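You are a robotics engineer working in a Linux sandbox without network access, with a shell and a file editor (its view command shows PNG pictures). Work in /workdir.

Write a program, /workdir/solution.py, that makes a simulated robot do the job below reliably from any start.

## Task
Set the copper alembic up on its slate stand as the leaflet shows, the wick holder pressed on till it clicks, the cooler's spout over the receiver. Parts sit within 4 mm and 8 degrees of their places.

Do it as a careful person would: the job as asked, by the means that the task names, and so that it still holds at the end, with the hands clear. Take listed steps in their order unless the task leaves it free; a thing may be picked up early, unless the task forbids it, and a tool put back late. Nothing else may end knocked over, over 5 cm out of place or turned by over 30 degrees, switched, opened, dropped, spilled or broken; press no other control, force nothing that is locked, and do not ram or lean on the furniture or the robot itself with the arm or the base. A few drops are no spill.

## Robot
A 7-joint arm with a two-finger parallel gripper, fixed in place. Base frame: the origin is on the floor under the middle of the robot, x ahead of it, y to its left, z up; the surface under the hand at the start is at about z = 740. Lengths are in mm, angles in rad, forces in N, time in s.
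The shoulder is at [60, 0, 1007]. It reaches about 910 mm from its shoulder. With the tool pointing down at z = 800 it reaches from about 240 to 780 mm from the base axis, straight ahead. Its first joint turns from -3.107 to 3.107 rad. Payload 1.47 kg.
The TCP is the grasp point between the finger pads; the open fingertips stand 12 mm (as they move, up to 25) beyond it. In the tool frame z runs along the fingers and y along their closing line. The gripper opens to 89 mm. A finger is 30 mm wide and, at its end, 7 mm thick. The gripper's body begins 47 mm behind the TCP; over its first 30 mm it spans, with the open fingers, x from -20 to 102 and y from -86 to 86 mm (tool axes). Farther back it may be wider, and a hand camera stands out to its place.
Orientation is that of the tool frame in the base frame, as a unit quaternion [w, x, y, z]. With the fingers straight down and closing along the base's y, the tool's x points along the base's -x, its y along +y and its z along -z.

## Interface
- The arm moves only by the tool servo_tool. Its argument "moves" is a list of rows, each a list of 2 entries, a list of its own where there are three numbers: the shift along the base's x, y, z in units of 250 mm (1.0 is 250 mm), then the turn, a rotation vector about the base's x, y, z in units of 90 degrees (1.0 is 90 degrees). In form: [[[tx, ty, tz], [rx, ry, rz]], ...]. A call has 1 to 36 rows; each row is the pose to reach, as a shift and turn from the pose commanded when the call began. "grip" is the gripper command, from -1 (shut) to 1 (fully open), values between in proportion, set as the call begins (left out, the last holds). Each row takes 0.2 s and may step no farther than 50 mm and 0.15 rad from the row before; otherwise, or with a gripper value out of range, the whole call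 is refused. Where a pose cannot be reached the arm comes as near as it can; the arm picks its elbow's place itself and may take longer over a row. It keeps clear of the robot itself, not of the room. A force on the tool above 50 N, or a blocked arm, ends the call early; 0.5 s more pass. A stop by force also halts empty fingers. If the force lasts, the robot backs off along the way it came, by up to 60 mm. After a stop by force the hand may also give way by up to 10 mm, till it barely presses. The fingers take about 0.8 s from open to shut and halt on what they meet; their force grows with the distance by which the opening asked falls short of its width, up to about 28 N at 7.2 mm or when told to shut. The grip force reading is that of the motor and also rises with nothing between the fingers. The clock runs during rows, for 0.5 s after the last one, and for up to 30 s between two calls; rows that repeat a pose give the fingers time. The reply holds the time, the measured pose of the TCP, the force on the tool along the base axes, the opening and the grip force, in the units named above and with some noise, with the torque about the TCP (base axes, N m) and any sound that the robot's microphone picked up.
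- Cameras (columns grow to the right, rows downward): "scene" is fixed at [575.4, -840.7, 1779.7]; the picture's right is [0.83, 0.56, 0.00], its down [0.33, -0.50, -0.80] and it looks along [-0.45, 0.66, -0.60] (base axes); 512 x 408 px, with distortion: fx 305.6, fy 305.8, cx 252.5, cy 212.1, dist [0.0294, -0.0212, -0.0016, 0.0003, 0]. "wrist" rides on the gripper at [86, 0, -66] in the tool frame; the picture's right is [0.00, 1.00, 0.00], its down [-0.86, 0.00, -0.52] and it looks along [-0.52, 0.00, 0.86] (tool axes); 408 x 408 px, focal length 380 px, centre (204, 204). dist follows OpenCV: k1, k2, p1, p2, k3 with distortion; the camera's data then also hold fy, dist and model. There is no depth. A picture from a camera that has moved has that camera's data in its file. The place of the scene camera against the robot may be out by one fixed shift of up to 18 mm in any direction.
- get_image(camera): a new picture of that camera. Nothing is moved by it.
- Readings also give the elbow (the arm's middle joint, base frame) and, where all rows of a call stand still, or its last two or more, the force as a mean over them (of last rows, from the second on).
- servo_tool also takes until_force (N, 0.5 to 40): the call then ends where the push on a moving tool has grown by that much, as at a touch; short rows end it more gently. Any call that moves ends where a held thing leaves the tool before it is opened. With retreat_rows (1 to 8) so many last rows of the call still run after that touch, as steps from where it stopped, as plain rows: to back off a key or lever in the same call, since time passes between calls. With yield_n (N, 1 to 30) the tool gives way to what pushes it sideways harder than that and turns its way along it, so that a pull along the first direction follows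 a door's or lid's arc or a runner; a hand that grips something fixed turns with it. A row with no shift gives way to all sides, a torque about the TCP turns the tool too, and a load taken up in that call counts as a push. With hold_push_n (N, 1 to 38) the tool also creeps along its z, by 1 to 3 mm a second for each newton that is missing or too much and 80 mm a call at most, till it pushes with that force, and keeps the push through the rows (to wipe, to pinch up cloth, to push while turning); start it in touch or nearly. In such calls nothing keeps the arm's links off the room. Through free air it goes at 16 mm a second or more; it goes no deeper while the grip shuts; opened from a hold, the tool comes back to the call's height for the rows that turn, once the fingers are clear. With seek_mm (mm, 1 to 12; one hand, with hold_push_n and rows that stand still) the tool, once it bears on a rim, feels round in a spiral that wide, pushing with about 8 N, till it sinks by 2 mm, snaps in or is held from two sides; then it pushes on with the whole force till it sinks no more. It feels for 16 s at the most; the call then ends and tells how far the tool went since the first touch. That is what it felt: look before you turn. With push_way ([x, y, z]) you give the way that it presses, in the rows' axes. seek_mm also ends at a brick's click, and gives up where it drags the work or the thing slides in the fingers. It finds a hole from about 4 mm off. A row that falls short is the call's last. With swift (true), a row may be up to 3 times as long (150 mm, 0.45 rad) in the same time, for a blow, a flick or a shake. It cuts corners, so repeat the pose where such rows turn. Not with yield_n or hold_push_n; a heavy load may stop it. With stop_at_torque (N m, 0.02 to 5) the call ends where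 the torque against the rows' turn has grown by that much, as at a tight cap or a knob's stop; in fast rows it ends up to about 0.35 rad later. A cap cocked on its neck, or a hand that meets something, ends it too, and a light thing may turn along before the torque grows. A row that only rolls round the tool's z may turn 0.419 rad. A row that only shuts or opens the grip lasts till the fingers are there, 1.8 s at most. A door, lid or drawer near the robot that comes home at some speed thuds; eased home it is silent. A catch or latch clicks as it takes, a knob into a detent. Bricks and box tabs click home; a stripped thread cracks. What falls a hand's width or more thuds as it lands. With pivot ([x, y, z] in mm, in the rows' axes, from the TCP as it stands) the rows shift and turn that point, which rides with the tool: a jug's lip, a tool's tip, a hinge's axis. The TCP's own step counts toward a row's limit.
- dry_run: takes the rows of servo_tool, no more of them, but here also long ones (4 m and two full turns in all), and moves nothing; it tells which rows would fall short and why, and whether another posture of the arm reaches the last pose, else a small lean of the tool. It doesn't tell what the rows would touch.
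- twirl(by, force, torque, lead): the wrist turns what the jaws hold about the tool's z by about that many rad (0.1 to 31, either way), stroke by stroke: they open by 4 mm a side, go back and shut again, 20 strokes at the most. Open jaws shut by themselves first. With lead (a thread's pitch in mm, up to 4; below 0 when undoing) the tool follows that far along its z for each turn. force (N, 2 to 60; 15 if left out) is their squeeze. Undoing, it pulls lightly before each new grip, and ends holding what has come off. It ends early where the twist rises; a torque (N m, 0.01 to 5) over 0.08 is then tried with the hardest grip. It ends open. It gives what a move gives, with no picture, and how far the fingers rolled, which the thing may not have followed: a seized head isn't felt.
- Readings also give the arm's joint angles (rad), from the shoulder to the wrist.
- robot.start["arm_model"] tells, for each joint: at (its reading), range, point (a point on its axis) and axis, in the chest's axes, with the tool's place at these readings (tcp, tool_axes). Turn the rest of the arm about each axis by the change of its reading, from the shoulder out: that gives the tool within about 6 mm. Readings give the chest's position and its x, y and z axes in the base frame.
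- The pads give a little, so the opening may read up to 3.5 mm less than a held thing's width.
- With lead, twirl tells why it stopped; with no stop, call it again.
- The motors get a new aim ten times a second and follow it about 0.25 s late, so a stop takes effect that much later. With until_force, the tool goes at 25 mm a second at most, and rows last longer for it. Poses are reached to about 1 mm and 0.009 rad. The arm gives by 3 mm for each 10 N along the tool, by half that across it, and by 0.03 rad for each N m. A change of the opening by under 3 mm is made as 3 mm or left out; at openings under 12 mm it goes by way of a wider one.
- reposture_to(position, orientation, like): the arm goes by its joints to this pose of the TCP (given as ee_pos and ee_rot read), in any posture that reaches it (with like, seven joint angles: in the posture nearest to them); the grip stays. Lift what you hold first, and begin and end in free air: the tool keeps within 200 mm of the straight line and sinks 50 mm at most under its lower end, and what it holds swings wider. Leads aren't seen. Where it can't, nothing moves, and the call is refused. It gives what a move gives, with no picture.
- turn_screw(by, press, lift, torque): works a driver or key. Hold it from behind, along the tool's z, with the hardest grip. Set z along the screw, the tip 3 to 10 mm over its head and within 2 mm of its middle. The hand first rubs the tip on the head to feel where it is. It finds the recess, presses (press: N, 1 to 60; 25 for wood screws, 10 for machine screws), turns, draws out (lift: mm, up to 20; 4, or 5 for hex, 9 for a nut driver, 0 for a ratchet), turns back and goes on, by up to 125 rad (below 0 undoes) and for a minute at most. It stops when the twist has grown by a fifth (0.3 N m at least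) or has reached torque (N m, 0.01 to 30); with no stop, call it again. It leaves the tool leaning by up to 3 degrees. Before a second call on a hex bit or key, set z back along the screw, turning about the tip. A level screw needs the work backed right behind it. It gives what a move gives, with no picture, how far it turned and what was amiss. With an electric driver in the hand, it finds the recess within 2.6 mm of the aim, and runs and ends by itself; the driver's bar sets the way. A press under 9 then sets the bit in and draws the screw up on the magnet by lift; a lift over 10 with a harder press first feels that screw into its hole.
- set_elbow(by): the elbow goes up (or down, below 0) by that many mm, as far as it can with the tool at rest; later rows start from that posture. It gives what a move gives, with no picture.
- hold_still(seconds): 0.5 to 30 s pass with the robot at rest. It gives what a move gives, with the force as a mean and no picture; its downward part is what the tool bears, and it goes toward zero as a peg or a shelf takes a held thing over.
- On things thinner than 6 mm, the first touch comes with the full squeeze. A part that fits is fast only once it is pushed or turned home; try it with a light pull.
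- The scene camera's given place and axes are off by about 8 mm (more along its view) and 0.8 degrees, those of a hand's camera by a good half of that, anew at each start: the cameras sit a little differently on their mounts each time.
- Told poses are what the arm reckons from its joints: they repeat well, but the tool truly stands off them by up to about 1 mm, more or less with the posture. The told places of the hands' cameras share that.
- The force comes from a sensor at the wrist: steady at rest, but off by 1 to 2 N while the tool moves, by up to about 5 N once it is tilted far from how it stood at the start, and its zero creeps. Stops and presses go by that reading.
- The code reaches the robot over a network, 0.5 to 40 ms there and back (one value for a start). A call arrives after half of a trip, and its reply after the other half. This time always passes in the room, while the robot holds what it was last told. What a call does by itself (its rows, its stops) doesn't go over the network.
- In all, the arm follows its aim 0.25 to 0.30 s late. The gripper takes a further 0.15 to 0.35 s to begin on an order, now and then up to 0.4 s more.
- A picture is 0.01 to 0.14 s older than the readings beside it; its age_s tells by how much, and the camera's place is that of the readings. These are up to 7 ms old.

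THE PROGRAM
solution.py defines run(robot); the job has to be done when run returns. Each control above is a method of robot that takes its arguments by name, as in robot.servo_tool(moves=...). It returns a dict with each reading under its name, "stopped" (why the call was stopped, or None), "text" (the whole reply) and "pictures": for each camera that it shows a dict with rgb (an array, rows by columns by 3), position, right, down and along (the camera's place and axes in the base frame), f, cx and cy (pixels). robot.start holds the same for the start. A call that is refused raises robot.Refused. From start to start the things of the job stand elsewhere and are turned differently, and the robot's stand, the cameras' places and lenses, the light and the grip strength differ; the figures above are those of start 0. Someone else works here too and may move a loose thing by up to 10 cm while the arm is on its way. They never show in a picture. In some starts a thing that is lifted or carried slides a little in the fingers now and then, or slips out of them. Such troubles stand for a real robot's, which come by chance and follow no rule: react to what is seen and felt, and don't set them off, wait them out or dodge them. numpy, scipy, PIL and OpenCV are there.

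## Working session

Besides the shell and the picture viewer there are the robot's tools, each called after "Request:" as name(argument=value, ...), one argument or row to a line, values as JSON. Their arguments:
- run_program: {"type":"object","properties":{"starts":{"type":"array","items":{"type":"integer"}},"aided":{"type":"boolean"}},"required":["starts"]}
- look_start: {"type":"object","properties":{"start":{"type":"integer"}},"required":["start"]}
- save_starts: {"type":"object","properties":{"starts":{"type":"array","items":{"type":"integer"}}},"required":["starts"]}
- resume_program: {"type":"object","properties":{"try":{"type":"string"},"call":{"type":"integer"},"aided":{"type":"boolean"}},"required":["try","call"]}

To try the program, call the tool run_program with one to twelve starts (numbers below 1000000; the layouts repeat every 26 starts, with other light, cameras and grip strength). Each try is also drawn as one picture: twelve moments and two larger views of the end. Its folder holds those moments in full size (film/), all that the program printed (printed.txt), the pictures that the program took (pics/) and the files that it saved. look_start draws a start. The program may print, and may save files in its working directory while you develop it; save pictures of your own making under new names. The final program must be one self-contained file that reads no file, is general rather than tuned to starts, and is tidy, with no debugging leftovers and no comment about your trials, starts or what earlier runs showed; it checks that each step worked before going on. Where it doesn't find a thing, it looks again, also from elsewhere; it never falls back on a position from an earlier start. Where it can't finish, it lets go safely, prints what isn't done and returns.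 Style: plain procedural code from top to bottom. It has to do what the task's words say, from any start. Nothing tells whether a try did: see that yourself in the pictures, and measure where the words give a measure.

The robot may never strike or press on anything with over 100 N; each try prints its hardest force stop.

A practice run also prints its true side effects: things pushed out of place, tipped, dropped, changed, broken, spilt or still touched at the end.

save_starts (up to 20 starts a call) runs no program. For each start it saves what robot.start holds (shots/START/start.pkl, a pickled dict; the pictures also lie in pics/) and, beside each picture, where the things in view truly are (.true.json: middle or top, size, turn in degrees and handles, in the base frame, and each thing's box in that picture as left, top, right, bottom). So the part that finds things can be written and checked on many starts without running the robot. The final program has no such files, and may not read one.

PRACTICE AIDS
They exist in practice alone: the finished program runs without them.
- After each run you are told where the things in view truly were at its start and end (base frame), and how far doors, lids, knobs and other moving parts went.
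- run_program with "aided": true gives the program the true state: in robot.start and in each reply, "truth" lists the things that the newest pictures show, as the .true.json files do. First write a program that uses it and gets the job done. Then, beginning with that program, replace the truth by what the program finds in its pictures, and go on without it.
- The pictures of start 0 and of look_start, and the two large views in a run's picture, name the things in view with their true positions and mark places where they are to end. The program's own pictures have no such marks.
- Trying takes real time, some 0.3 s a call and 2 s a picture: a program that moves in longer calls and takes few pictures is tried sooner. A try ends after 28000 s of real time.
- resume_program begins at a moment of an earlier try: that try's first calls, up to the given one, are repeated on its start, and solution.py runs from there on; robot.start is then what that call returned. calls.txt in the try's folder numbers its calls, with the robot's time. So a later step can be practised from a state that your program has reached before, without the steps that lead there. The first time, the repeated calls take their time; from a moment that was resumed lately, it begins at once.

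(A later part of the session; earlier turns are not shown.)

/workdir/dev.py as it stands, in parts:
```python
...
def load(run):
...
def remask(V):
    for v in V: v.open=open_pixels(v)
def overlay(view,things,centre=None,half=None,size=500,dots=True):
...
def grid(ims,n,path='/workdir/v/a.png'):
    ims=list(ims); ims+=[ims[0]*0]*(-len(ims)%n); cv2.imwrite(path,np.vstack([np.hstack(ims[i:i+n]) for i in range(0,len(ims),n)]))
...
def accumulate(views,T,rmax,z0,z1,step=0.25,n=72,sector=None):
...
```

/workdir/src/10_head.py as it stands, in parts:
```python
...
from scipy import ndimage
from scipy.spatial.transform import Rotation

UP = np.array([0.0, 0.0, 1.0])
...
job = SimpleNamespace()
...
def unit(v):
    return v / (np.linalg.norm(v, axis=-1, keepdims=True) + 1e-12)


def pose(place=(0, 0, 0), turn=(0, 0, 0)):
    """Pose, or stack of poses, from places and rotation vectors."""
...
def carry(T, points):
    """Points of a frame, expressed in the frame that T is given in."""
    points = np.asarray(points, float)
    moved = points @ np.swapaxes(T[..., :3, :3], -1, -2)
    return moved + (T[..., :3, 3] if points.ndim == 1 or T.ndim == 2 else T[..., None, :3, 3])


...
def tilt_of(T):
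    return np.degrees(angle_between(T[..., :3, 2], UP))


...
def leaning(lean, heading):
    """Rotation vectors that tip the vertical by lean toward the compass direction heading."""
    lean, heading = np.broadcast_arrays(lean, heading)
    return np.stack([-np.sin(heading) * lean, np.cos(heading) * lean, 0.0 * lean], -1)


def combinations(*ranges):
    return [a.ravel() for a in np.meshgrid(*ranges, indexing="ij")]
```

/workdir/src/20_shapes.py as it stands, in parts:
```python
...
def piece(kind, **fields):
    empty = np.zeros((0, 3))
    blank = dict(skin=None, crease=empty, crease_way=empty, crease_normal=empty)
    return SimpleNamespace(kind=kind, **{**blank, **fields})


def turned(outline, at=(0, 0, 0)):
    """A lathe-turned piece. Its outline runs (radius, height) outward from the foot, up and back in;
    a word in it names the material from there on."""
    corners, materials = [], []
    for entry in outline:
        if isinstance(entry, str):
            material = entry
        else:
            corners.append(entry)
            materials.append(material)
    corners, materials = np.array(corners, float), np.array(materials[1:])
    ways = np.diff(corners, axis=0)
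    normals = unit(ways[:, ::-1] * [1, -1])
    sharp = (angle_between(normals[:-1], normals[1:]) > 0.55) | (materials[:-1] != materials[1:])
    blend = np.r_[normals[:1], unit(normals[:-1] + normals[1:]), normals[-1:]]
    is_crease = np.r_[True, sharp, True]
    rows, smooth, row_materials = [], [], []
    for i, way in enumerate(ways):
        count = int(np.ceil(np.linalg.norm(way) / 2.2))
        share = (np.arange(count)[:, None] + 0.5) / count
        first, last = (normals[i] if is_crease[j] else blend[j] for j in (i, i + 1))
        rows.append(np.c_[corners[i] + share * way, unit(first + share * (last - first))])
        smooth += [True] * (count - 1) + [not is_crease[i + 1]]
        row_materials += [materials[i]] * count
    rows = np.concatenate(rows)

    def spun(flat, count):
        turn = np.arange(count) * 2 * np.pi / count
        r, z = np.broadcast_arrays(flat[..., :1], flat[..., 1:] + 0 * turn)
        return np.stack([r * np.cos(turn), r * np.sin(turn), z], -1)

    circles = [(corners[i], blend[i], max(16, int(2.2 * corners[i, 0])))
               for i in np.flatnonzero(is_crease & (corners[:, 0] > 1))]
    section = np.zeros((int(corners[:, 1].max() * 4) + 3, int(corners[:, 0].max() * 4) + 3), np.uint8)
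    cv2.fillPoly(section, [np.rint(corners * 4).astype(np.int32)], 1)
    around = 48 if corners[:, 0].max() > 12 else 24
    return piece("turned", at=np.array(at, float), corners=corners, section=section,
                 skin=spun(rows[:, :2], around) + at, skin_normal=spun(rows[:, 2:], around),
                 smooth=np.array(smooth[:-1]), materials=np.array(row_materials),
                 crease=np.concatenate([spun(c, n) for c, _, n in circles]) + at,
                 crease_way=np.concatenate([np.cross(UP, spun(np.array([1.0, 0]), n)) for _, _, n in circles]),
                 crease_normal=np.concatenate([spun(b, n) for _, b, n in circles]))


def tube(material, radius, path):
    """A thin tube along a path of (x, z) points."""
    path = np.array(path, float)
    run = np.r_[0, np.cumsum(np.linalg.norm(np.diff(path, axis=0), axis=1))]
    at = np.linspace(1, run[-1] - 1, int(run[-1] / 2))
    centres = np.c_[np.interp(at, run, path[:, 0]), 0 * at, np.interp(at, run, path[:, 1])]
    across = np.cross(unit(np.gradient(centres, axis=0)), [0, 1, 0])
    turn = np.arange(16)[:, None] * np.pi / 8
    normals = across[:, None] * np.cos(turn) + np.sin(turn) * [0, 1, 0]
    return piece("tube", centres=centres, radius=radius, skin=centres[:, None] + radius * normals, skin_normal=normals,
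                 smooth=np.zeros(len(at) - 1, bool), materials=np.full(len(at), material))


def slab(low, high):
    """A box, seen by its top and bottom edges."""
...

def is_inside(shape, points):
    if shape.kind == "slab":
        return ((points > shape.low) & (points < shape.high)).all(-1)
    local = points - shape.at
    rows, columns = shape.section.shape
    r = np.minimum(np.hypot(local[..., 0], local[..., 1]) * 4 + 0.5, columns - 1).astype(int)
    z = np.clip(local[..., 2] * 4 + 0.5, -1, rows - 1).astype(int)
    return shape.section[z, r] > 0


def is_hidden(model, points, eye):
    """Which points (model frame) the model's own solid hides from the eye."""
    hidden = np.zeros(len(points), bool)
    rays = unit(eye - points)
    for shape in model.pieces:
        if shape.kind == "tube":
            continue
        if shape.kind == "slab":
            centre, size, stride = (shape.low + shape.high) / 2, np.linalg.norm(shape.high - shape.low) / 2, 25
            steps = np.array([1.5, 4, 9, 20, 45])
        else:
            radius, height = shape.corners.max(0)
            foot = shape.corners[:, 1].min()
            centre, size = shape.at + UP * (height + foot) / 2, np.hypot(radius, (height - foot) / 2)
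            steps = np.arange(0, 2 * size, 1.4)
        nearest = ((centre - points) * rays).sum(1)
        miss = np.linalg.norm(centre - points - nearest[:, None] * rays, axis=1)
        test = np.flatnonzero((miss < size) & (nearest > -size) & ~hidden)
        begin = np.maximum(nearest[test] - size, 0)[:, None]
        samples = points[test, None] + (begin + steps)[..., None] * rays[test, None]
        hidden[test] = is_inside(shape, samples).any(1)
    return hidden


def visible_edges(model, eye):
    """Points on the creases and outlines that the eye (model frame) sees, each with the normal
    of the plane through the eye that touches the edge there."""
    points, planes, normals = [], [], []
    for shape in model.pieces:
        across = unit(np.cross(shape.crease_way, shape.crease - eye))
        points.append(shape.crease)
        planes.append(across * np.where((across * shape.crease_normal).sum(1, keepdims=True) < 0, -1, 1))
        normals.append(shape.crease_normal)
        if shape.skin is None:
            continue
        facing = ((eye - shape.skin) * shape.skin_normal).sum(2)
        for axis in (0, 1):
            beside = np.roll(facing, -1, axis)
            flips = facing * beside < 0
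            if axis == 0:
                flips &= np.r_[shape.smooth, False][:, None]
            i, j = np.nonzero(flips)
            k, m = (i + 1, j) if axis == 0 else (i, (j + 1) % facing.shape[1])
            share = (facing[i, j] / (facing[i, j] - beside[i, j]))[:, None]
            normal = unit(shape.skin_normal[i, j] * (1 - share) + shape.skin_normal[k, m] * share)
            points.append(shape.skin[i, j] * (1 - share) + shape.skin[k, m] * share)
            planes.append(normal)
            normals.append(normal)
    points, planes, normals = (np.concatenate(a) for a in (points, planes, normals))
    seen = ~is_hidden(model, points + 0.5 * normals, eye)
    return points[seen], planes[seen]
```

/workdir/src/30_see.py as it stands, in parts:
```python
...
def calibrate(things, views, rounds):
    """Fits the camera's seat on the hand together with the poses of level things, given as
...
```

View /workdir/v/a.png

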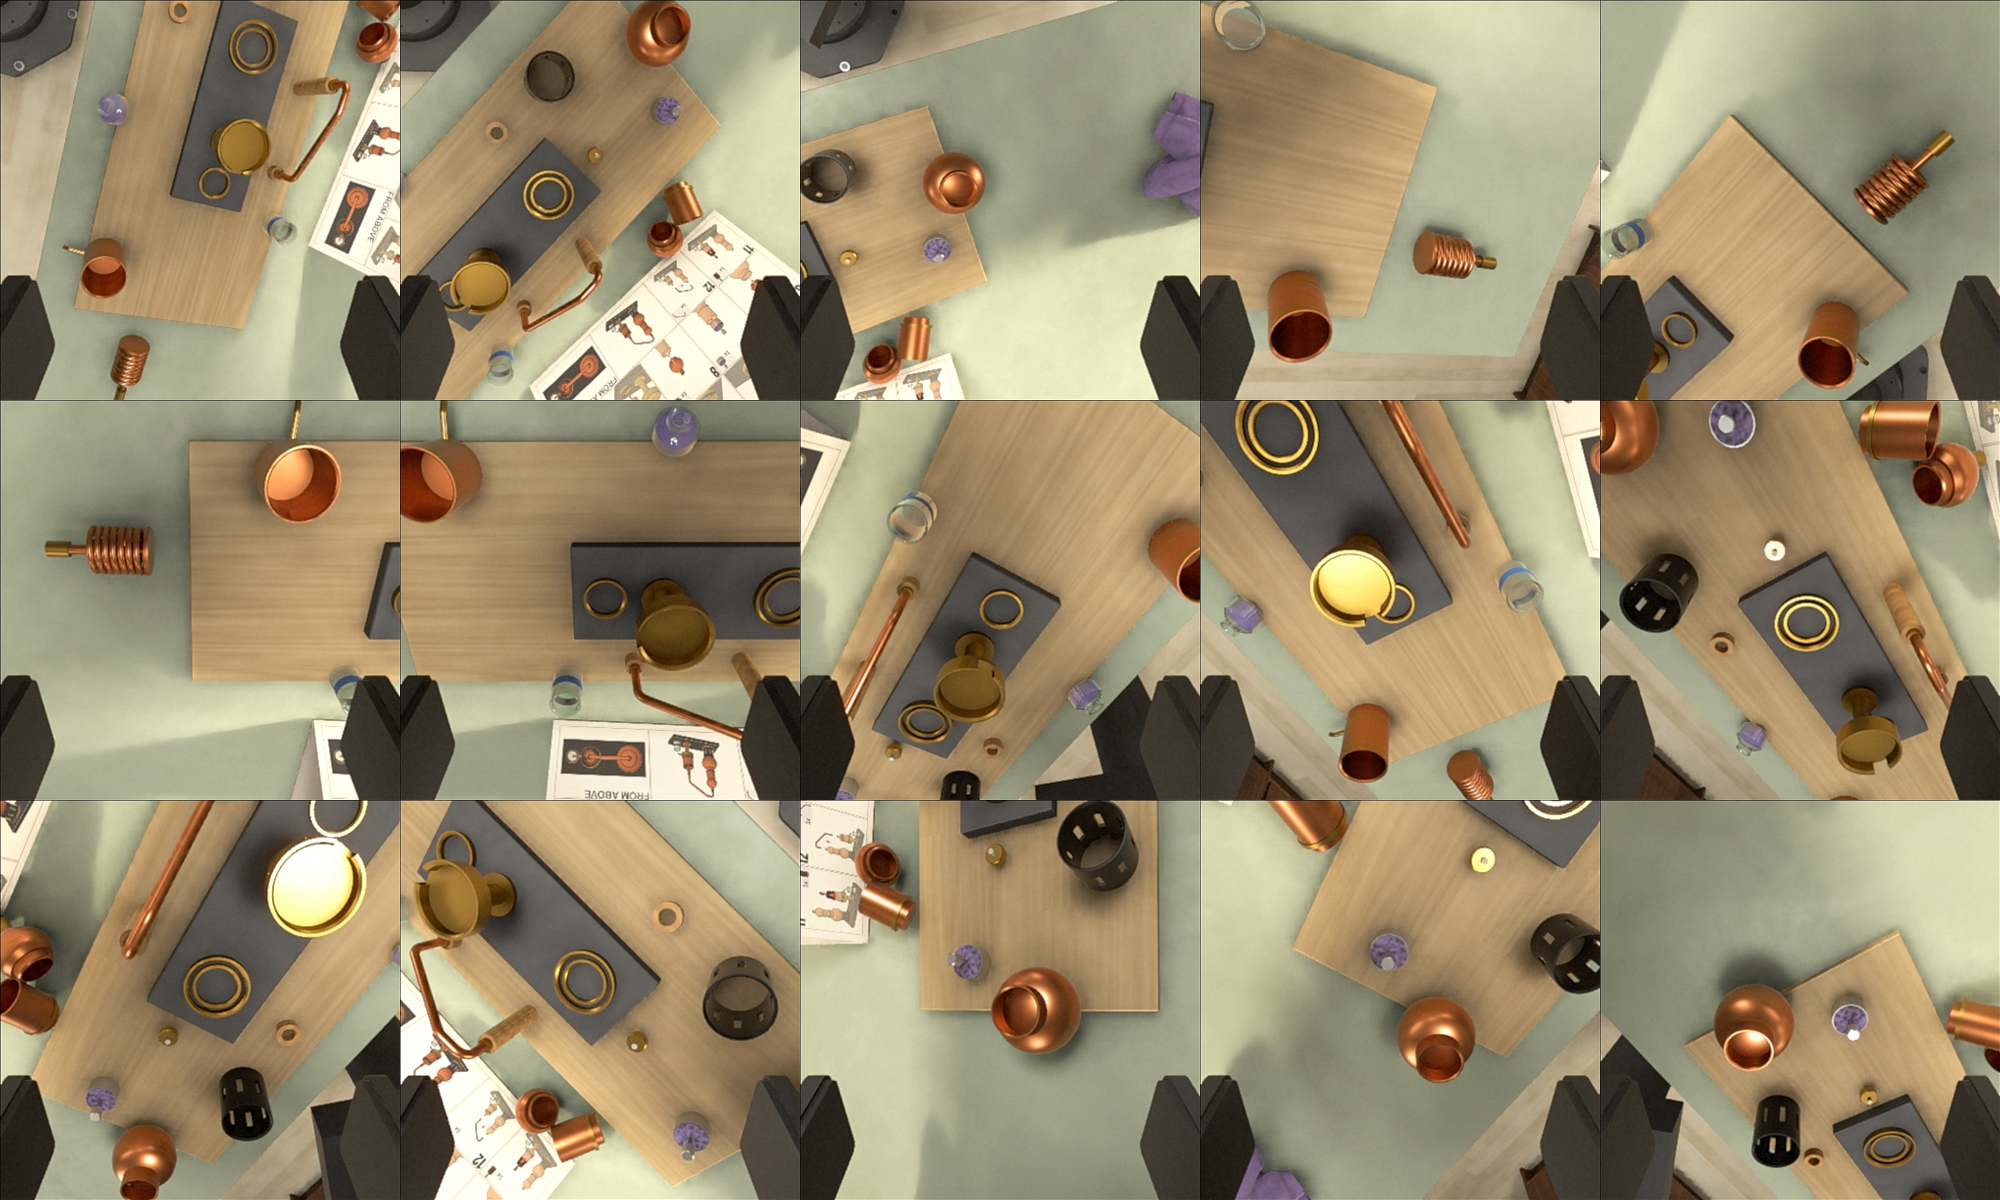

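```bash
cd /workdir && python3 - <<'E'
s=open('src/20_shapes.py').read()
s=s.replace('''    return piece("turned", at=np.array(at, float), corners=corners, section=section,
                 skin=spun(rows[:, :2], around) + at, skin_normal=spun(rows[:, 2:], around),
                 smooth=np.array(smooth[:-1]), materials=np.array(row_materials),
''','''    return piece("turned", at=np.array(at, float), corners=corners, section=section, materials=materials,
                 gaps=gap_map(section), skin=spun(rows[:, :2], around) + at, skin_normal=spun(rows[:, 2:], around),
                 smooth=np.array(smooth[:-1]),
''')
s=s.replace("    rows, smooth, row_materials = [], [], []\n","    rows, smooth = [], []\n").replace("        row_materials += [materials[i]] * count\n","")
s=s.replace('''def turned(outline''','''def gap_map(section):
    """Distance from a turned piece, its hollows filled, by radius and height in half millimetres."""
    filled = np.maximum.accumulate(section[:, ::-1], axis=1)[:, ::-1]
    filled = np.pad(filled, ((160, 160), (0, 160))) > 0
    return (ndimage.distance_transform_edt(~filled) - ndimage.distance_transform_edt(filled))[::2, ::2] / 4


def turned(outline''')
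s=s.replace('''                 smooth=np.zeros(len(at) - 1, bool), materials=np.full(len(at), material))''','''                 smooth=np.zeros(len(at) - 1, bool), material=material)''')
s=s.replace("centre, size, stride = (shape.low + shape.high) / 2, np.linalg.norm(shape.high - shape.low) / 2, 25","centre, size = (shape.low + shape.high) / 2, np.linalg.norm(shape.high - shape.low) / 2")
s=s.replace('''def is_inside(''','''def surface_dots(shape, count):
    """Evenly spread dots on the outside of a piece, its mouths capped: places, normals, materials, area of each."""
    if shape.kind == "tube":
        rows = np.linspace(0, len(shape.skin) - 1, count // 2).astype(int)
        columns = 7 * np.arange(len(rows)) % 16
        area = 4 * np.pi * shape.radius * len(shape.skin) / len(rows)
        return shape.skin[rows, columns], shape.skin_normal[rows, columns], [shape.material] * len(rows), area
    heights = shape.corners[:, 1]
    first, last = np.flatnonzero(heights == heights.min())[-1], heights.argmax()
    corners = np.r_[[[0, heights.min()]], shape.corners[first:last + 1], [[0, heights.max()]]]
    materials = shape.materials[np.clip(np.arange(first - 1, last + 1), 0, last - 1)]
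    fine = np.linspace(0, len(corners) - 1, 50 * (len(corners) - 1) + 1)
    r, z = (np.interp(fine, np.arange(len(corners)), corners[:, k]) for k in (0, 1))
    areas = np.cumsum(np.pi * (r[1:] + r[:-1]) * np.hypot(np.diff(r), np.diff(z)))
    at = np.searchsorted(areas, (np.arange(count) + 0.5) / count * areas[-1])
    turn = np.arange(count) * 2.39996
    outward = np.c_[np.cos(turn), np.sin(turn), 0 * turn]
    normals = unit(outward * np.diff(z)[at, None] - UP * np.diff(r)[at, None])
    return shape.at + outward * r[at, None] + UP * z[at, None], normals, materials[at // 50], areas[-1] / count


def model(*pieces, **fields):
    """A rigid thing made of pieces, with dots on its surface and the ball that holds it."""
    dots, normals, materials, areas = [], [], [], []
    for shape in pieces:
        if shape.kind == "slab":
            dots.append(np.stack(combinations(*zip(shape.low, shape.high)), 1))
            found = dots.pop(), np.zeros((8, 3)), ["plain"] * 8, 0.0
        else:
            found = surface_dots(shape, 260 if shape is pieces[0] else 50)
        for collected, new in zip((dots, normals, materials), found):
            collected.append(new)
        areas += [found[3]] * len(found[0])
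    dots = np.concatenate(dots)
    middle = UP * (dots[:, 2].min() + dots[:, 2].max()) / 2
    return SimpleNamespace(pieces=pieces, dots=dots, normals=np.concatenate(normals), areas=np.array(areas),
                           materials=np.concatenate(materials), middle=middle,
                           size=np.linalg.norm(dots - middle, axis=1).max() + 1, **fields)


def gap_to(shape, points):
    """Distance of points (model frame) from a piece; below zero inside it."""
    if shape.kind == "slab":
        over = np.maximum(shape.low - points, points - shape.high)
        return np.linalg.norm(np.maximum(over, 0), axis=1) + np.minimum(over.max(1), 0)
    if shape.kind == "tube":
        return shape.tree.query(points)[0] - shape.radius
    local = points - shape.at
    cell = np.c_[2 * local[:, 2] + 80.5, 2 * np.hypot(local[:, 0], local[:, 1]) + 0.5]
    within = np.clip(cell, 0, np.array(shape.gaps.shape) - 1)
    return shape.gaps[tuple(within.astype(int).T)] + np.abs(cell - within).max(1) / 3


def is_inside(''')
s=s.replace("material=material)","material=material, tree=cKDTree(centres))")
s=s.replace('''            dots.append(np.stack(combinations(*zip(shape.low, shape.high)), 1))
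            found = dots.pop(), np.zeros((8, 3)), ["plain"] * 8, 0.0''','''            found = np.stack(combinations(*zip(shape.low, shape.high)), 1), np.zeros((8, 3)), ["plain"] * 8, 0.0''')
s=s.replace("def is_hidden(model,","def is_hidden(thing,").replace("def visible_edges(model,","def visible_edges(thing,").replace("in model.pieces","in thing.pieces").replace("~is_hidden(model,","~is_hidden(thing,")
open('src/20_shapes.py','w').write(s)
s=open('src/10_head.py').read()
s=s.replace("from scipy.spatial.transform","from scipy.spatial import cKDTree\nfrom scipy.spatial.transform")
open('src/10_head.py','w').write(s)
E
cat > src/25_models.py <<'E'
# ---------------------------------------------------------------- the kit

SLATE = 17.5


def ring(inner, outer, top, chamfer, along):
    return turned(["brass", (inner, SLATE), (outer, SLATE), (outer, top), (inner + chamfer, top),
                   (inner, top - chamfer), (inner, SLATE)], (along, 0, 0))


def pipe_end(along, level):
    return turned(["brass", (0, 0), (3, 0), (4, 1.5), (4, 13), (6.9, 13), (6.9, 18.3), (4.8, 18.3)], (along, 0, level))


def post(along, top):
    return turned(["wood", (0, 0), (10.9, 0), (10.9, top), (0, top)], (along, 0, -3))


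STAND = model(
    slab((-139.6, -54.6, 1), (139.6, 54.6, SLATE)),
    ring(21, 24.6, 24, 1.2, -85), ring(29.5, 34.1, 27, 2, -85), ring(19.2, 22.6, 26, 1.2, 105),
    turned(["brass", (0, SLATE), (22, SLATE), (22, 23.8), (10.9, 23.8), (10.9, 80.3), (34, 80.3), (34, 99), (31.8, 99),
            (29.7, 97), (29.7, 85.3), (0, 85.3)], (45, 0, 0)))
BOARD = model(slab((-340, -150, -12), (340, 130, 0)))
POSTS = model(post(-65, 86.3), post(65, 16.3))
POSTS_ON_BOARD = pose([5, 95, 3])
LEAFLET = model(slab((-210, 0, -40), (210, 297, 0)))
LEAFLET_SLOPE = np.radians(63)

# The parts, in the leaflet's order. A part's origin is the middle of its foot; zones are the stretches
# (radius, from height, to height) where the fingers may take it; it rests on a base at the given place,
# which it enters by depth.
PARTS = {
    "burner": model(
        turned(["purple", (0, 0), (20, 0), (20, 17.5), (10.1, 23.9), "glass", (10.1, 31.9), (7.3, 31.9), (7.3, 23.9),
                (0, 23.9)]),
        zones=[(20, 1, 17.5), (10, 24, 32)], base="stand", place=(-85, 0, SLATE), depth=7),
    "wick holder": model(
        turned(["brass", (0, 0), (5.7, 0), (6.5, 0.8), (6.5, 8), (11, 8), (11, 15.8), (10, 16.8), (2.7, 16.8),
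                "cotton", (2.7, 23.3), (0, 23.3)]),
        zones=[(11, 8, 16)], base="burner", place=(0, 0, 24), depth=8),
    "stove": model(
        turned(["black", (25.4, 0), (28.1, 0), (28.1, 64), (26.8, 64), (25.4, 62.6), (25.4, 0)]),
        zones=[(28, 2, 64)], base="stand", place=(-85, 0, SLATE), depth=10),
    "boiler": model(
        turned(["copper", (0, 0), (23.5, 0), (25, 1.6), (25, 6), (31, 6), (37.2, 14), (40.3, 22), (41.9, 30),
                (41.6, 38), (39.7, 46), (35.5, 54), (29.2, 60), (22.9, 64.2), (22.9, 82), (22.2, 82), (20.5, 80.3),
                (20.5, 64), (0, 64)]),
        zones=[(23, 64.5, 82)], base="stove", place=(0, 0, 58), depth=6),
    "column": model(
        turned(["copper", (0, 0), (18.1, 0), (19.5, 1.4), (19.5, 10), "brass", (24.9, 10), (24.9, 14), (22.9, 14),
                "copper", (22.9, 58), (21.8, 58), (20.3, 56.5), (20.3, 18), (0, 18)]),
        zones=[(23, 14.5, 58)], base="boiler", place=(0, 0, 72), depth=10),
    "herb insert": model(
        turned(["steel", (0, 0), (18.1, 0), (19.1, 1), (19.1, 22.1), (18, 22.1), "purple", (18, 23.3), (2.4, 23.3),
                "steel", (2.4, 40), (6.5, 40), (6.5, 51), (5.5, 52), (0, 52)]),
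        zones=[(6.5, 40, 51.5), (19, 1, 22)], base="column", place=(0, 0, 18), depth=40),
    "dome": model(
        turned(["copper", (0, 30), (16.7, 22), (16.7, 0), (18.3, 0), (19.7, 1.4), (19.7, 9), (22.9, 9), (27.1, 15),
                (28.1, 21), (28.1, 27), (25.7, 33), (21.7, 39), (15.3, 45), (10.2, 49), (8.1, 51.8), "brass",
                (8.1, 65.9), (6.6, 65.9), (4.6, 63.9), (4.6, 51.8), (0, 51.8)]),
        zones=[(8, 52, 66), (28, 19, 28)], base="column", place=(0, 0, 49), depth=9),
    "receiver": model(
        turned(["glass", (0, 0), (18.1, 0), (18.1, 20.1), "blue", (18.1, 32), "glass", (18.1, 50), (15.5, 50),
                (15.5, 3), (0, 3)]),
        zones=[(18, 2, 50)], base="stand", place=(105, 0, SLATE), depth=9),
    "cooler": model(
        turned(["copper", (0, 0), (28, 0), (29, 1), (29, 74), (27.5, 74), (26.1, 72.5), (26.1, 4.2), (0, 4.2)]),
        tube("brass", 2.8, [(29, 9.5), (52, 7.2), (57.7, 2.7)]),
        zones=[(29, 2, 74)], base="stand", place=(45, 0, 85.3), depth=14),
    "coil": model(
        turned(["copper", (0, 0), (23.5, 0), (24.5, 1), (24.5, 4.1), (24.3, 7), (24.3, 58), (23.3, 60), (21.3, 61),
                (18.3, 58), (4.9, 58), (4.9, 82.2), "brass", (8.1, 82.2), (8.1, 104.1), (6.6, 104.1), (4.6, 102.1),
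                (4.6, 88), (0, 88)]),
        zones=[(8, 82.5, 104)], base="cooler", place=(0, 0, 4.2), depth=70),
    "pipe": model(
        tube("copper", 4.8, [(-65, 88), (-65, 105.3), (-62, 113.6), (-53.1, 117.6), (-30.3, 117.6), (58, 66.6),
                             (62.9, 61), (65, 55), (65, 18)]),
        pipe_end(-65, 70), pipe_end(65, 0),
        zones=[], base="coil", place=(-65, 0, 91), depth=13),
}
E
cat > /tmp/a.py <<'E'
exec(open('/workdir/dev.py').read())
for n,m in PARTS.items(): print(n,m.middle,round(m.size),dict(zip(*[a.tolist() for a in np.unique(m.materials,return_counts=True)])))
V,T=load('010_start7'); job.mount_error=pickle.load(open('v/me.pkl','rb'))['010_start7']
t=T['leaflet']; L=pose(t['centre'][:2]+[740],[0,0,np.radians(t['yaw'])])@pose([0,-96.5,0],[LEAFLET_SLOPE,0,0])
S=pose([508,240,752],[0,0,-np.pi/4])
ims=[overlay(V[i],[(LEAFLET,L),(BOARD,S),(POSTS,S@POSTS_ON_BOARD),(PARTS['pipe'],S@POSTS_ON_BOARD)],size=650) for i in (0,1,11)]
grid(ims,3)
E
time python3 /tmp/a.py
```

```text
Traceback (most recent call last):
  File "/tmp/a.py", line 1, in <module>
    exec(open('/workdir/dev.py').read())
    ~~~~^^^^^^^^^^^^^^^^^^^^^^^^^^^^^^^^
  File "<string>", line 3, in <module>
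  File "all", line 307, in <module>
  File "all", line 202, in model
  File "all", line 192, in surface_dots
IndexError: index 0 is out of bounds for axis 0 with size 0

real	0m0.417s
user	0m0.562s
sys	0m0.053s
```

View /workdir/v/a.png

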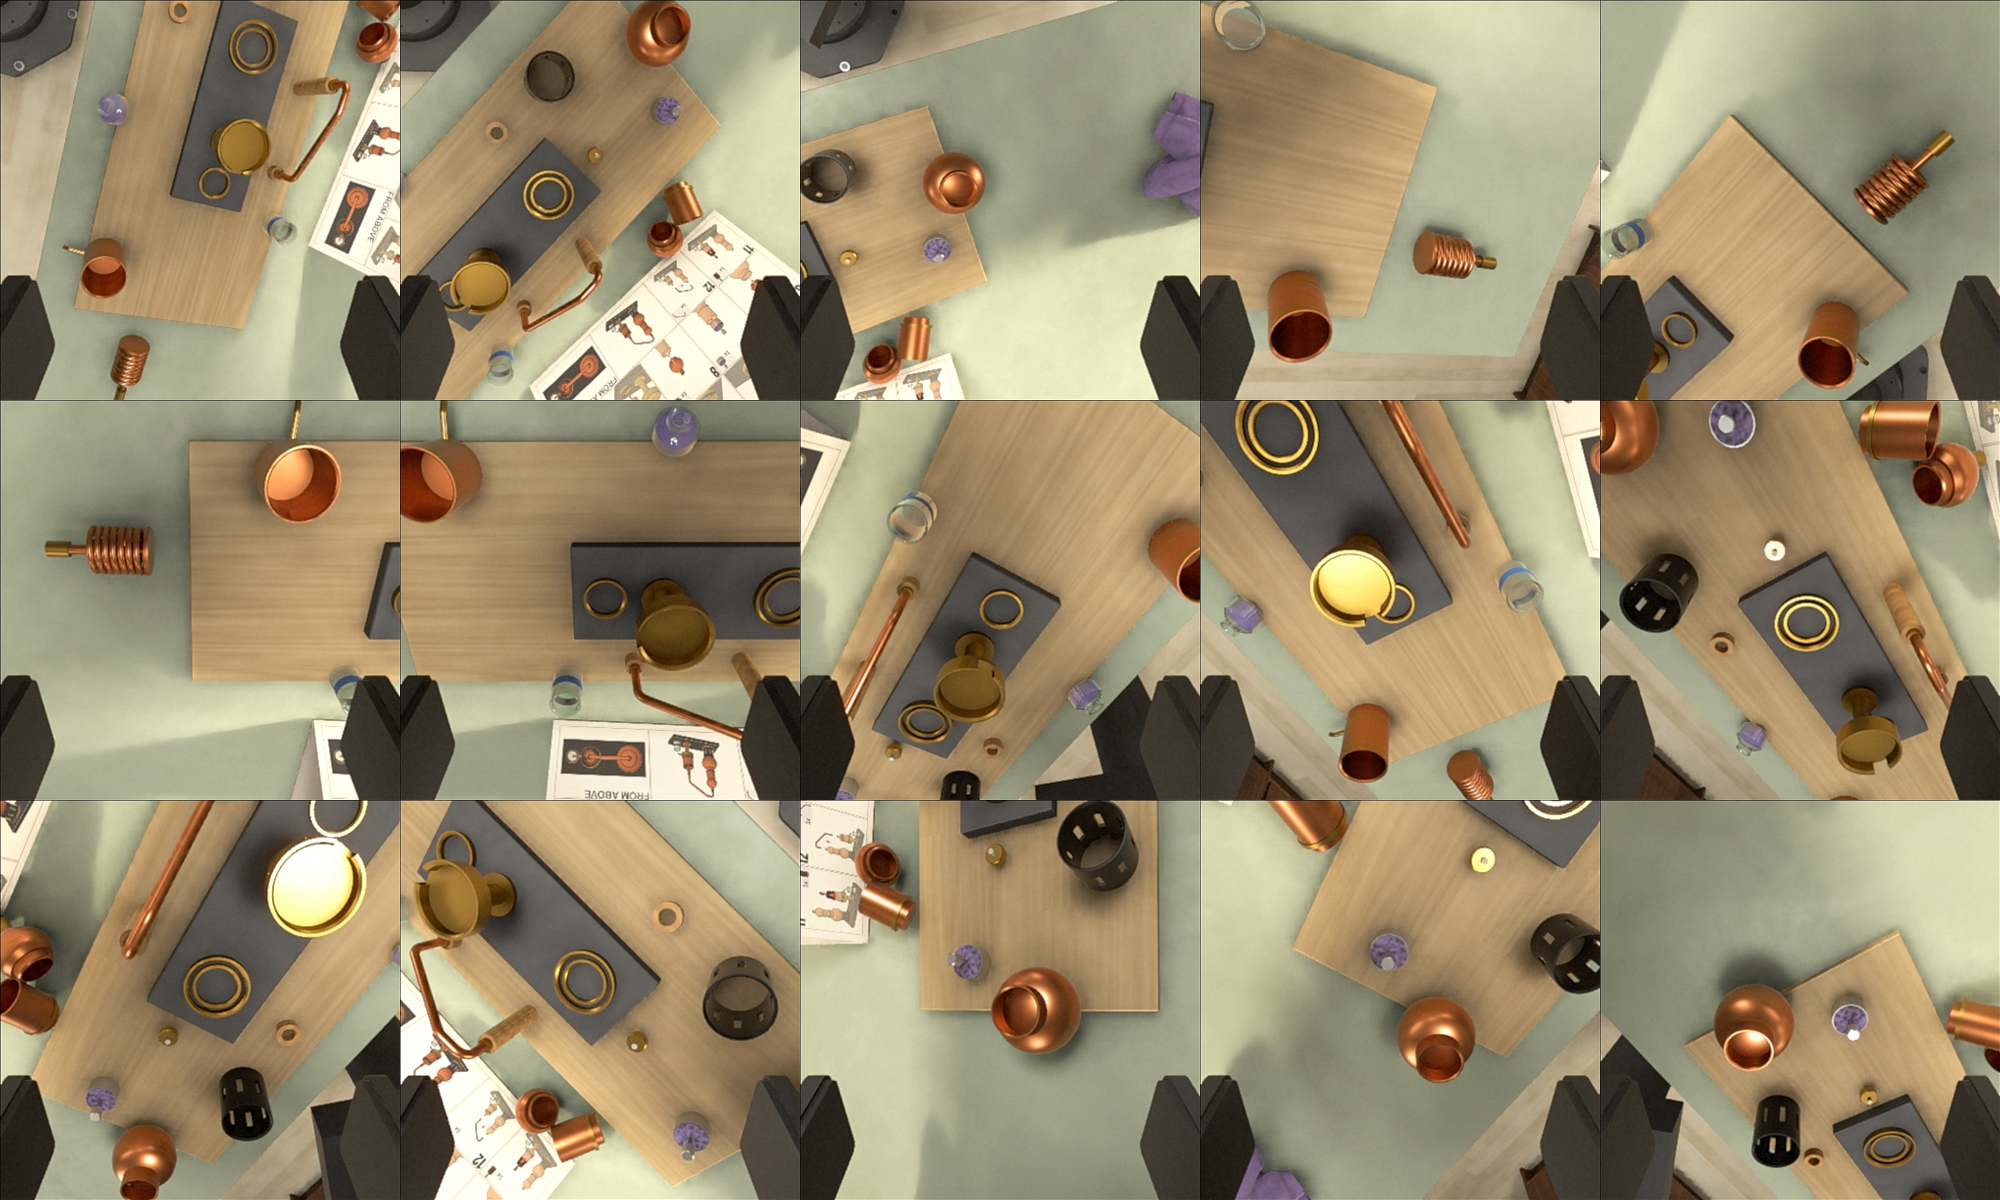

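```bash
cd /workdir && python3 - <<'E'
s=open('src/20_shapes.py').read()
s=s.replace("    first, last = np.flatnonzero(heights == heights.min())[-1], heights.argmax()\n","    last = heights.argmax()\n    first = np.flatnonzero(heights[:last] == heights.min())[-1]\n")
open('src/20_shapes.py','w').write(s)
E
python3 /tmp/a.py
```

```text
burner [ 0.    0.   15.95] 27 {'glass': 40, 'purple': 220}
wick holder [ 0.    0.   11.65] 14 {'brass': 240, 'cotton': 20}
stove [ 0.  0. 32.] 44 {'black': 260}
boiler [ 0.  0. 41.] 48 {'copper': 260}
column [ 0.  0. 29.] 38 {'brass': 37, 'copper': 223}
herb insert [ 0.  0. 26.] 33 {'purple': 50, 'steel': 210}
dome [ 0.    0.   32.95] 39 {'brass': 22, 'copper': 238}
receiver [ 0.  0. 25.] 32 {'blue': 46, 'glass': 214}
cooler [ 0.  0. 37.] 67 {'brass': 25, 'copper': 260}
coil [ 0.    0.   52.05] 58 {'brass': 25, 'copper': 235}
pipe [ 0.   0.  61.2] 91 {'brass': 100, 'copper': 130}
```

View /workdir/v/a.png

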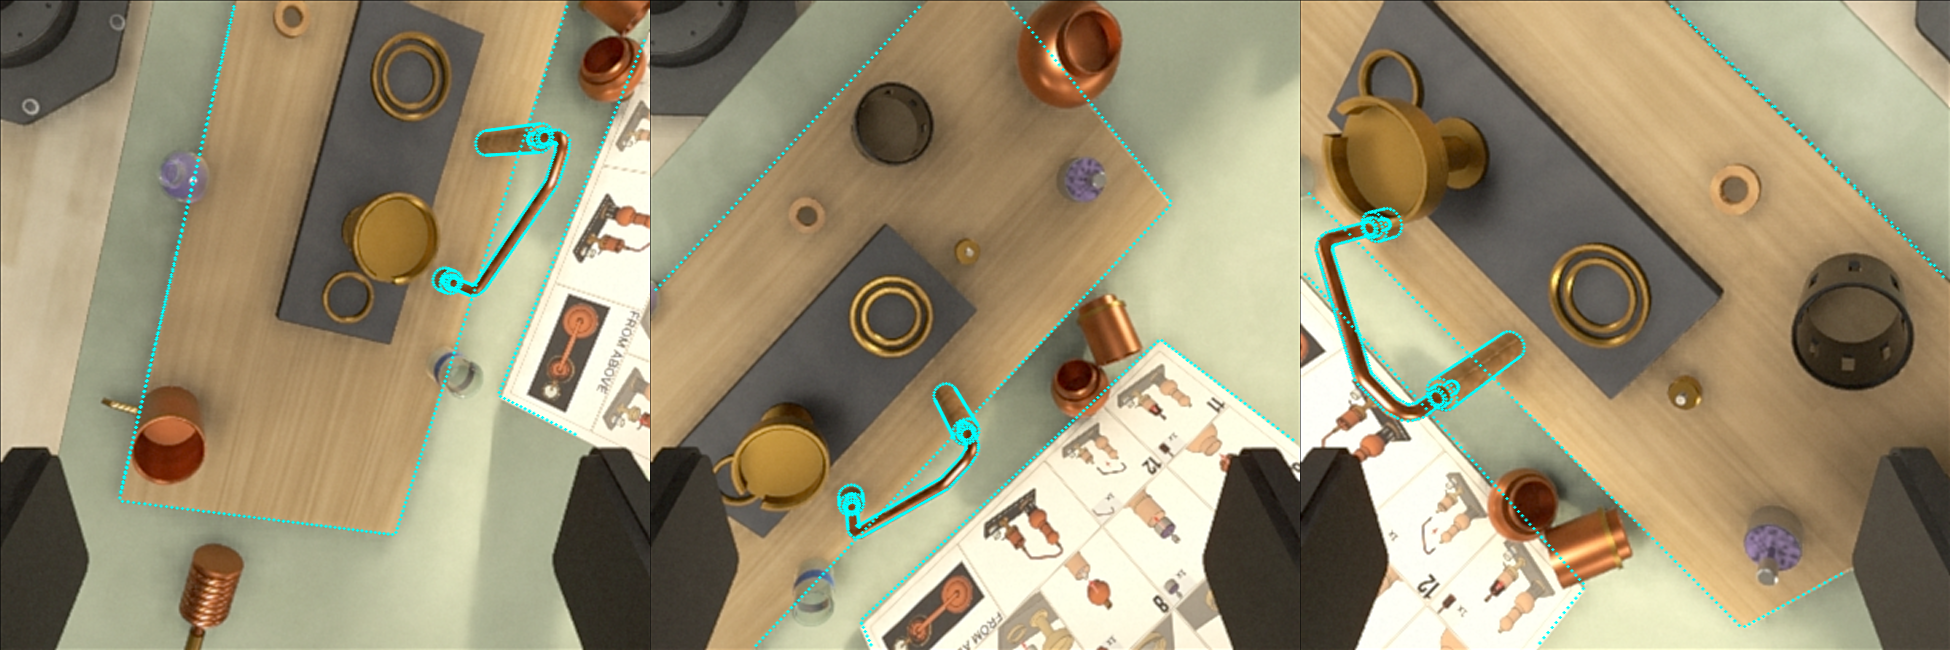

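```bash
cd /workdir && cat > gt.py <<'E'
exec(open('/workdir/dev.py').read())
ME=pickle.load(open('v/me.pkl','rb'))
GT={}
for run in ['009_start6']+[f'010_start{s}' for s in (21,24,7,18,2,13)]:
    V,T=load(run); print(run,[v.name for v in V][:20])
    W=[v for v in V if v.name in('stand','survey') and 'stand' in v.truth]
    S=pose(np.array(T['stand']['centre'])*[1,1,0]+[0,0,752],[0,0,-np.pi/4])
    S,=calibrate([(STAND,S)],W,(14,10,6,4,-2,-1.5,-1,-1)); remask(V)
    g={'stand':S,'me':job.mount_error}
    for n,m in PARTS.items():
        k=n.split()[-1]
        W=[v for v in V if k in v.truth and v.name in('survey',k,'sweep')]; t=W[-1].truth[k]; W=[v for v in W if np.linalg.norm(np.array(v.truth[k]['centre'])-t['centre'])<2][-7:]
        c=np.array(t['centre']); mid=m.middle+([15,0,0] if n=='cooler' else 0)
        if not t['tilt']: X,s=fit(m,pose(c,[0,0,np.radians(t['yaw'])])@pose(-mid),W,[3,3,1,0,0,.05*(n=='cooler')])
        else:
            res=[fit(m,pose(c,leaning(np.radians(t['tilt']),h))@pose(turn=[0,0,np.radians(t['yaw'])])@pose(-mid),W[-4:],[3,3,2,.15,.15,.15],rounds=(10,-2)) for h in np.radians(np.arange(0,360,20))]
            X,s=fit(m,max(res,key=lambda r:r[1])[0],W,[2,2,2,.08,.08,.08])
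        g[n]=X; print('  ',n,len(W),round(s,2),carry(X,mid)-c,round(tilt_of(X)),t['tilt'])
    t=T['leaflet']; g['leaflet']=pose(t['centre'][:2]+[740],[0,0,np.radians(t['yaw'])])@pose([0,-96.5,0],[LEAFLET_SLOPE,0,0])
    GT[run]=g
pickle.dump(GT,open('v/gt.pkl','wb'))
E
time python3 gt.py 2>&1 | tail -90
```

```text
009_start6 ['sweep', 'sweep', 'sweep', 'survey', 'survey', 'survey', 'survey', 'survey', 'survey', 'survey', 'survey', 'survey', 'survey', 'survey', 'survey', 'stand', 'stand', 'stand', 'insert', 'insert']
   burner 7 0.32 [-0.32  0.34 -0.27] 0 0
   wick holder 7 0.41 [ 0.26 -1.43 -2.05] 0 0
   stove 7 0.43 [ 0.59 -0.32 -1.36] 0 0
   boiler 7 0.44 [ 0.2  -0.83 -1.93] 0 0
   column 7 0.41 [-0.17 -0.99 -1.55] 0 0
   herb insert 7 0.34 [ 1.05 -0.48 -1.61] 90 90
   dome 7 0.43 [ 0.93 -1.07 -2.64] 0 0
   receiver 7 0.36 [-0.14 -0.33 -0.33] 0 0
   cooler 7 0.43 [ 0.24 -0.68 -0.25] 0 0
   coil 7 0.33 [ 1.89 -0.77 -2.38] 91 91
   pipe 7 0.39 [-0.14  0.29 -2.81] 0 0
010_start21 ['sweep', 'sweep', 'sweep', 'survey', 'survey', 'survey', 'survey', 'survey', 'survey', 'survey', 'survey', 'survey', 'survey', 'survey', 'survey', 'stand', 'stand', 'stand', 'stove', 'stove']
   burner 7 0.31 [ 1.55 -1.61  0.12] 0 0
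   wick holder 7 0.36 [ 1.63 -1.15 -0.63] 86 90
   stove 7 0.37 [ 1.02 -1.02  2.  ] 17 18
   boiler 7 0.43 [ 2.24  0.54 -0.64] 0 0
   column 7 0.4 [1.9  0.26 0.09] 0 0
   herb insert 2 0.36 [ 2.2  -0.97 -0.32] 0 0
   dome 7 0.43 [ 2.03 -0.01  0.24] 0 0
   receiver 7 0.32 [ 1.08 -1.86  0.35] 0 0
   cooler 7 0.44 [ 2.12 -2.1   0.12] 0 0
   coil 7 0.38 [ 1.98 -1.26  0.27] 0 0
   pipe 7 0.36 [ 2.03 -1.36 -0.49] 0 0
010_start24 ['sweep', 'sweep', 'sweep', 'survey', 'survey', 'survey', 'survey', 'survey', 'survey', 'survey', 'survey', 'survey', 'survey', 'survey', 'survey', 'stand', 'stand', 'stand', 'burner', 'burner']
   burner 7 0.38 [ 0.79 -0.66 -0.1 ] 35 35
   wick holder 7 0.46 [ 0.9  -0.58 -0.02] 0 0
   stove 7 0.41 [ 1.59 -0.37  0.23] 21 21
   boiler 7 0.45 [ 1.14 -0.74 -0.86] 105 106
   column 7 0.43 [ 0.99 -0.47  0.12] 0 0
   herb insert 7 0.41 [ 1.24 -0.51 -0.57] 31 32
   dome 7 0.46 [ 0.97 -0.25  0.22] 0 0
   receiver 7 0.38 [ 0.66  0.28 -0.19] 0 0
   cooler 7 0.42 [ 0.86 -0.13 -0.52] 12 12
   coil 7 0.41 [ 1.66 -0.74 -0.68] 91 91
   pipe 7 0.39 [ 1.44 -0.11 -1.34] 0 0
010_start7 ['sweep', 'sweep', 'sweep', 'survey', 'survey', 'survey', 'survey', 'survey', 'survey', 'survey', 'survey', 'survey', 'survey', 'survey', 'survey', 'stand', 'stand', 'stand', 'burner', 'burner']
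   burner 7 0.31 [-1.56 -1.12  1.09] 32 32
   wick holder 7 0.43 [-0.85  0.01  1.13] 0 0
   stove 7 0.43 [-1.13 -0.52  1.47] 0 0
   boiler 7 0.44 [-1.07 -0.2   0.54] 0 0
   column 7 0.4 [-1.32 -1.12 -0.09] 60 59
   herb insert 7 0.41 [-1.31 -0.15  0.82] 0 0
   dome 7 0.4 [-1.5  -0.52 -0.33] 117 118
   receiver 7 0.31 [-0.57 -1.25 -0.1 ] 0 0
   cooler 7 0.46 [-0.81 -3.88  0.03] 0 0
   coil 7 0.36 [-1.5   0.08 -0.35] 91 91
   pipe 7 0.36 [-1.48  0.03  0.24] 0 0
010_start18 ['sweep', 'sweep', 'sweep', 'survey', 'survey', 'survey', 'survey', 'survey', 'survey', 'survey', 'survey', 'survey', 'survey', 'survey', 'survey', 'stand', 'stand', 'stand', 'burner', 'burner']
   burner 7 0.32 [-0.96 -0.32 -1.75] 35 35
   wick holder 7 0.4 [-1.12  0.12 -0.85] 0 0
   stove 7 0.41 [-0.65 -0.01 -0.87] 0 0
   boiler 7 0.42 [-1.69 -0.26 -1.87] 0 0
   column 7 0.41 [-1.06 -0.64 -1.9 ] 94 94
   herb insert 7 0.39 [-1.55 -0.42 -1.2 ] 0 0
   dome 7 0.41 [-0.91 -0.4  -1.24] 0 0
   receiver 7 0.36 [-2.13  0.43 -0.19] 0 0
   cooler 7 0.42 [-0.93  0.2  -0.49] 0 0
   coil 7 0.4 [-2.52 -1.05 -0.36] 0 0
   pipe 7 0.36 [-1.    0.04 -2.  ] 0 0
010_start2 ['sweep', 'sweep', 'sweep', 'survey', 'survey', 'survey', 'survey', 'survey', 'survey', 'survey', 'survey', 'survey', 'survey', 'survey', 'survey', 'stand', 'stand', 'stand', 'insert', 'insert']
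   burner 7 0.35 [ 2.21 -0.79 -0.05] 0 0
   wick holder 7 0.45 [ 1.8  -1.52  0.01] 0 0
   stove 7 0.44 [ 1.99 -1.04 -0.18] 0 0
   boiler 7 0.45 [ 1.55 -0.44 -0.46] 0 0
   column 7 0.41 [ 2.   -0.41 -0.08] 0 0
   herb insert 7 0.39 [ 2.45 -0.9  -0.11] 35 35
   dome 7 0.45 [ 2.68 -0.71  0.1 ] 0 0
   receiver 7 0.43 [ 2.17 -1.66 -1.54] 91 91
   cooler 7 0.46 [ 1.13 -2.54 -0.54] 0 0
   coil 7 0.43 [ 1.69 -2.66  0.15] 0 0
   pipe 7 0.38 [ 1.79 -1.45 -1.49] 0 0
010_start13 ['sweep', 'sweep', 'sweep', 'survey', 'survey', 'survey', 'survey', 'survey', 'survey', 'survey', 'survey', 'survey', 'survey', 'survey', 'survey', 'stand', 'stand', 'stand', 'burner', 'burner']
   burner 7 0.38 [-0.43  1.27 -0.59] 32 32
   wick holder 7 0.47 [-0.6   1.04 -0.92] 0 0
   stove 7 0.46 [ 0.26  1.41 -0.9 ] 0 0
   boiler 7 0.47 [-0.43  1.23 -1.07] 0 0
   column 7 0.43 [ 0.27  1.45 -0.56] 0 0
   herb insert 7 0.45 [ 0.34  0.97 -0.93] 0 0
   dome 7 0.44 [ 0.11  1.17 -0.08] 120 120
   receiver 7 0.4 [-0.62  0.84 -1.21] 0 0
   cooler 7 0.45 [ 0.15  1.5  -0.57] 0 0
   coil 7 0.41 [-0.47  2.85 -0.37] 0 0
   pipe 7 0.39 [-0.07  1.07 -2.2 ] 0 0
real	0m21.845s
user	0m38.438s
sys	0m0.321s
```

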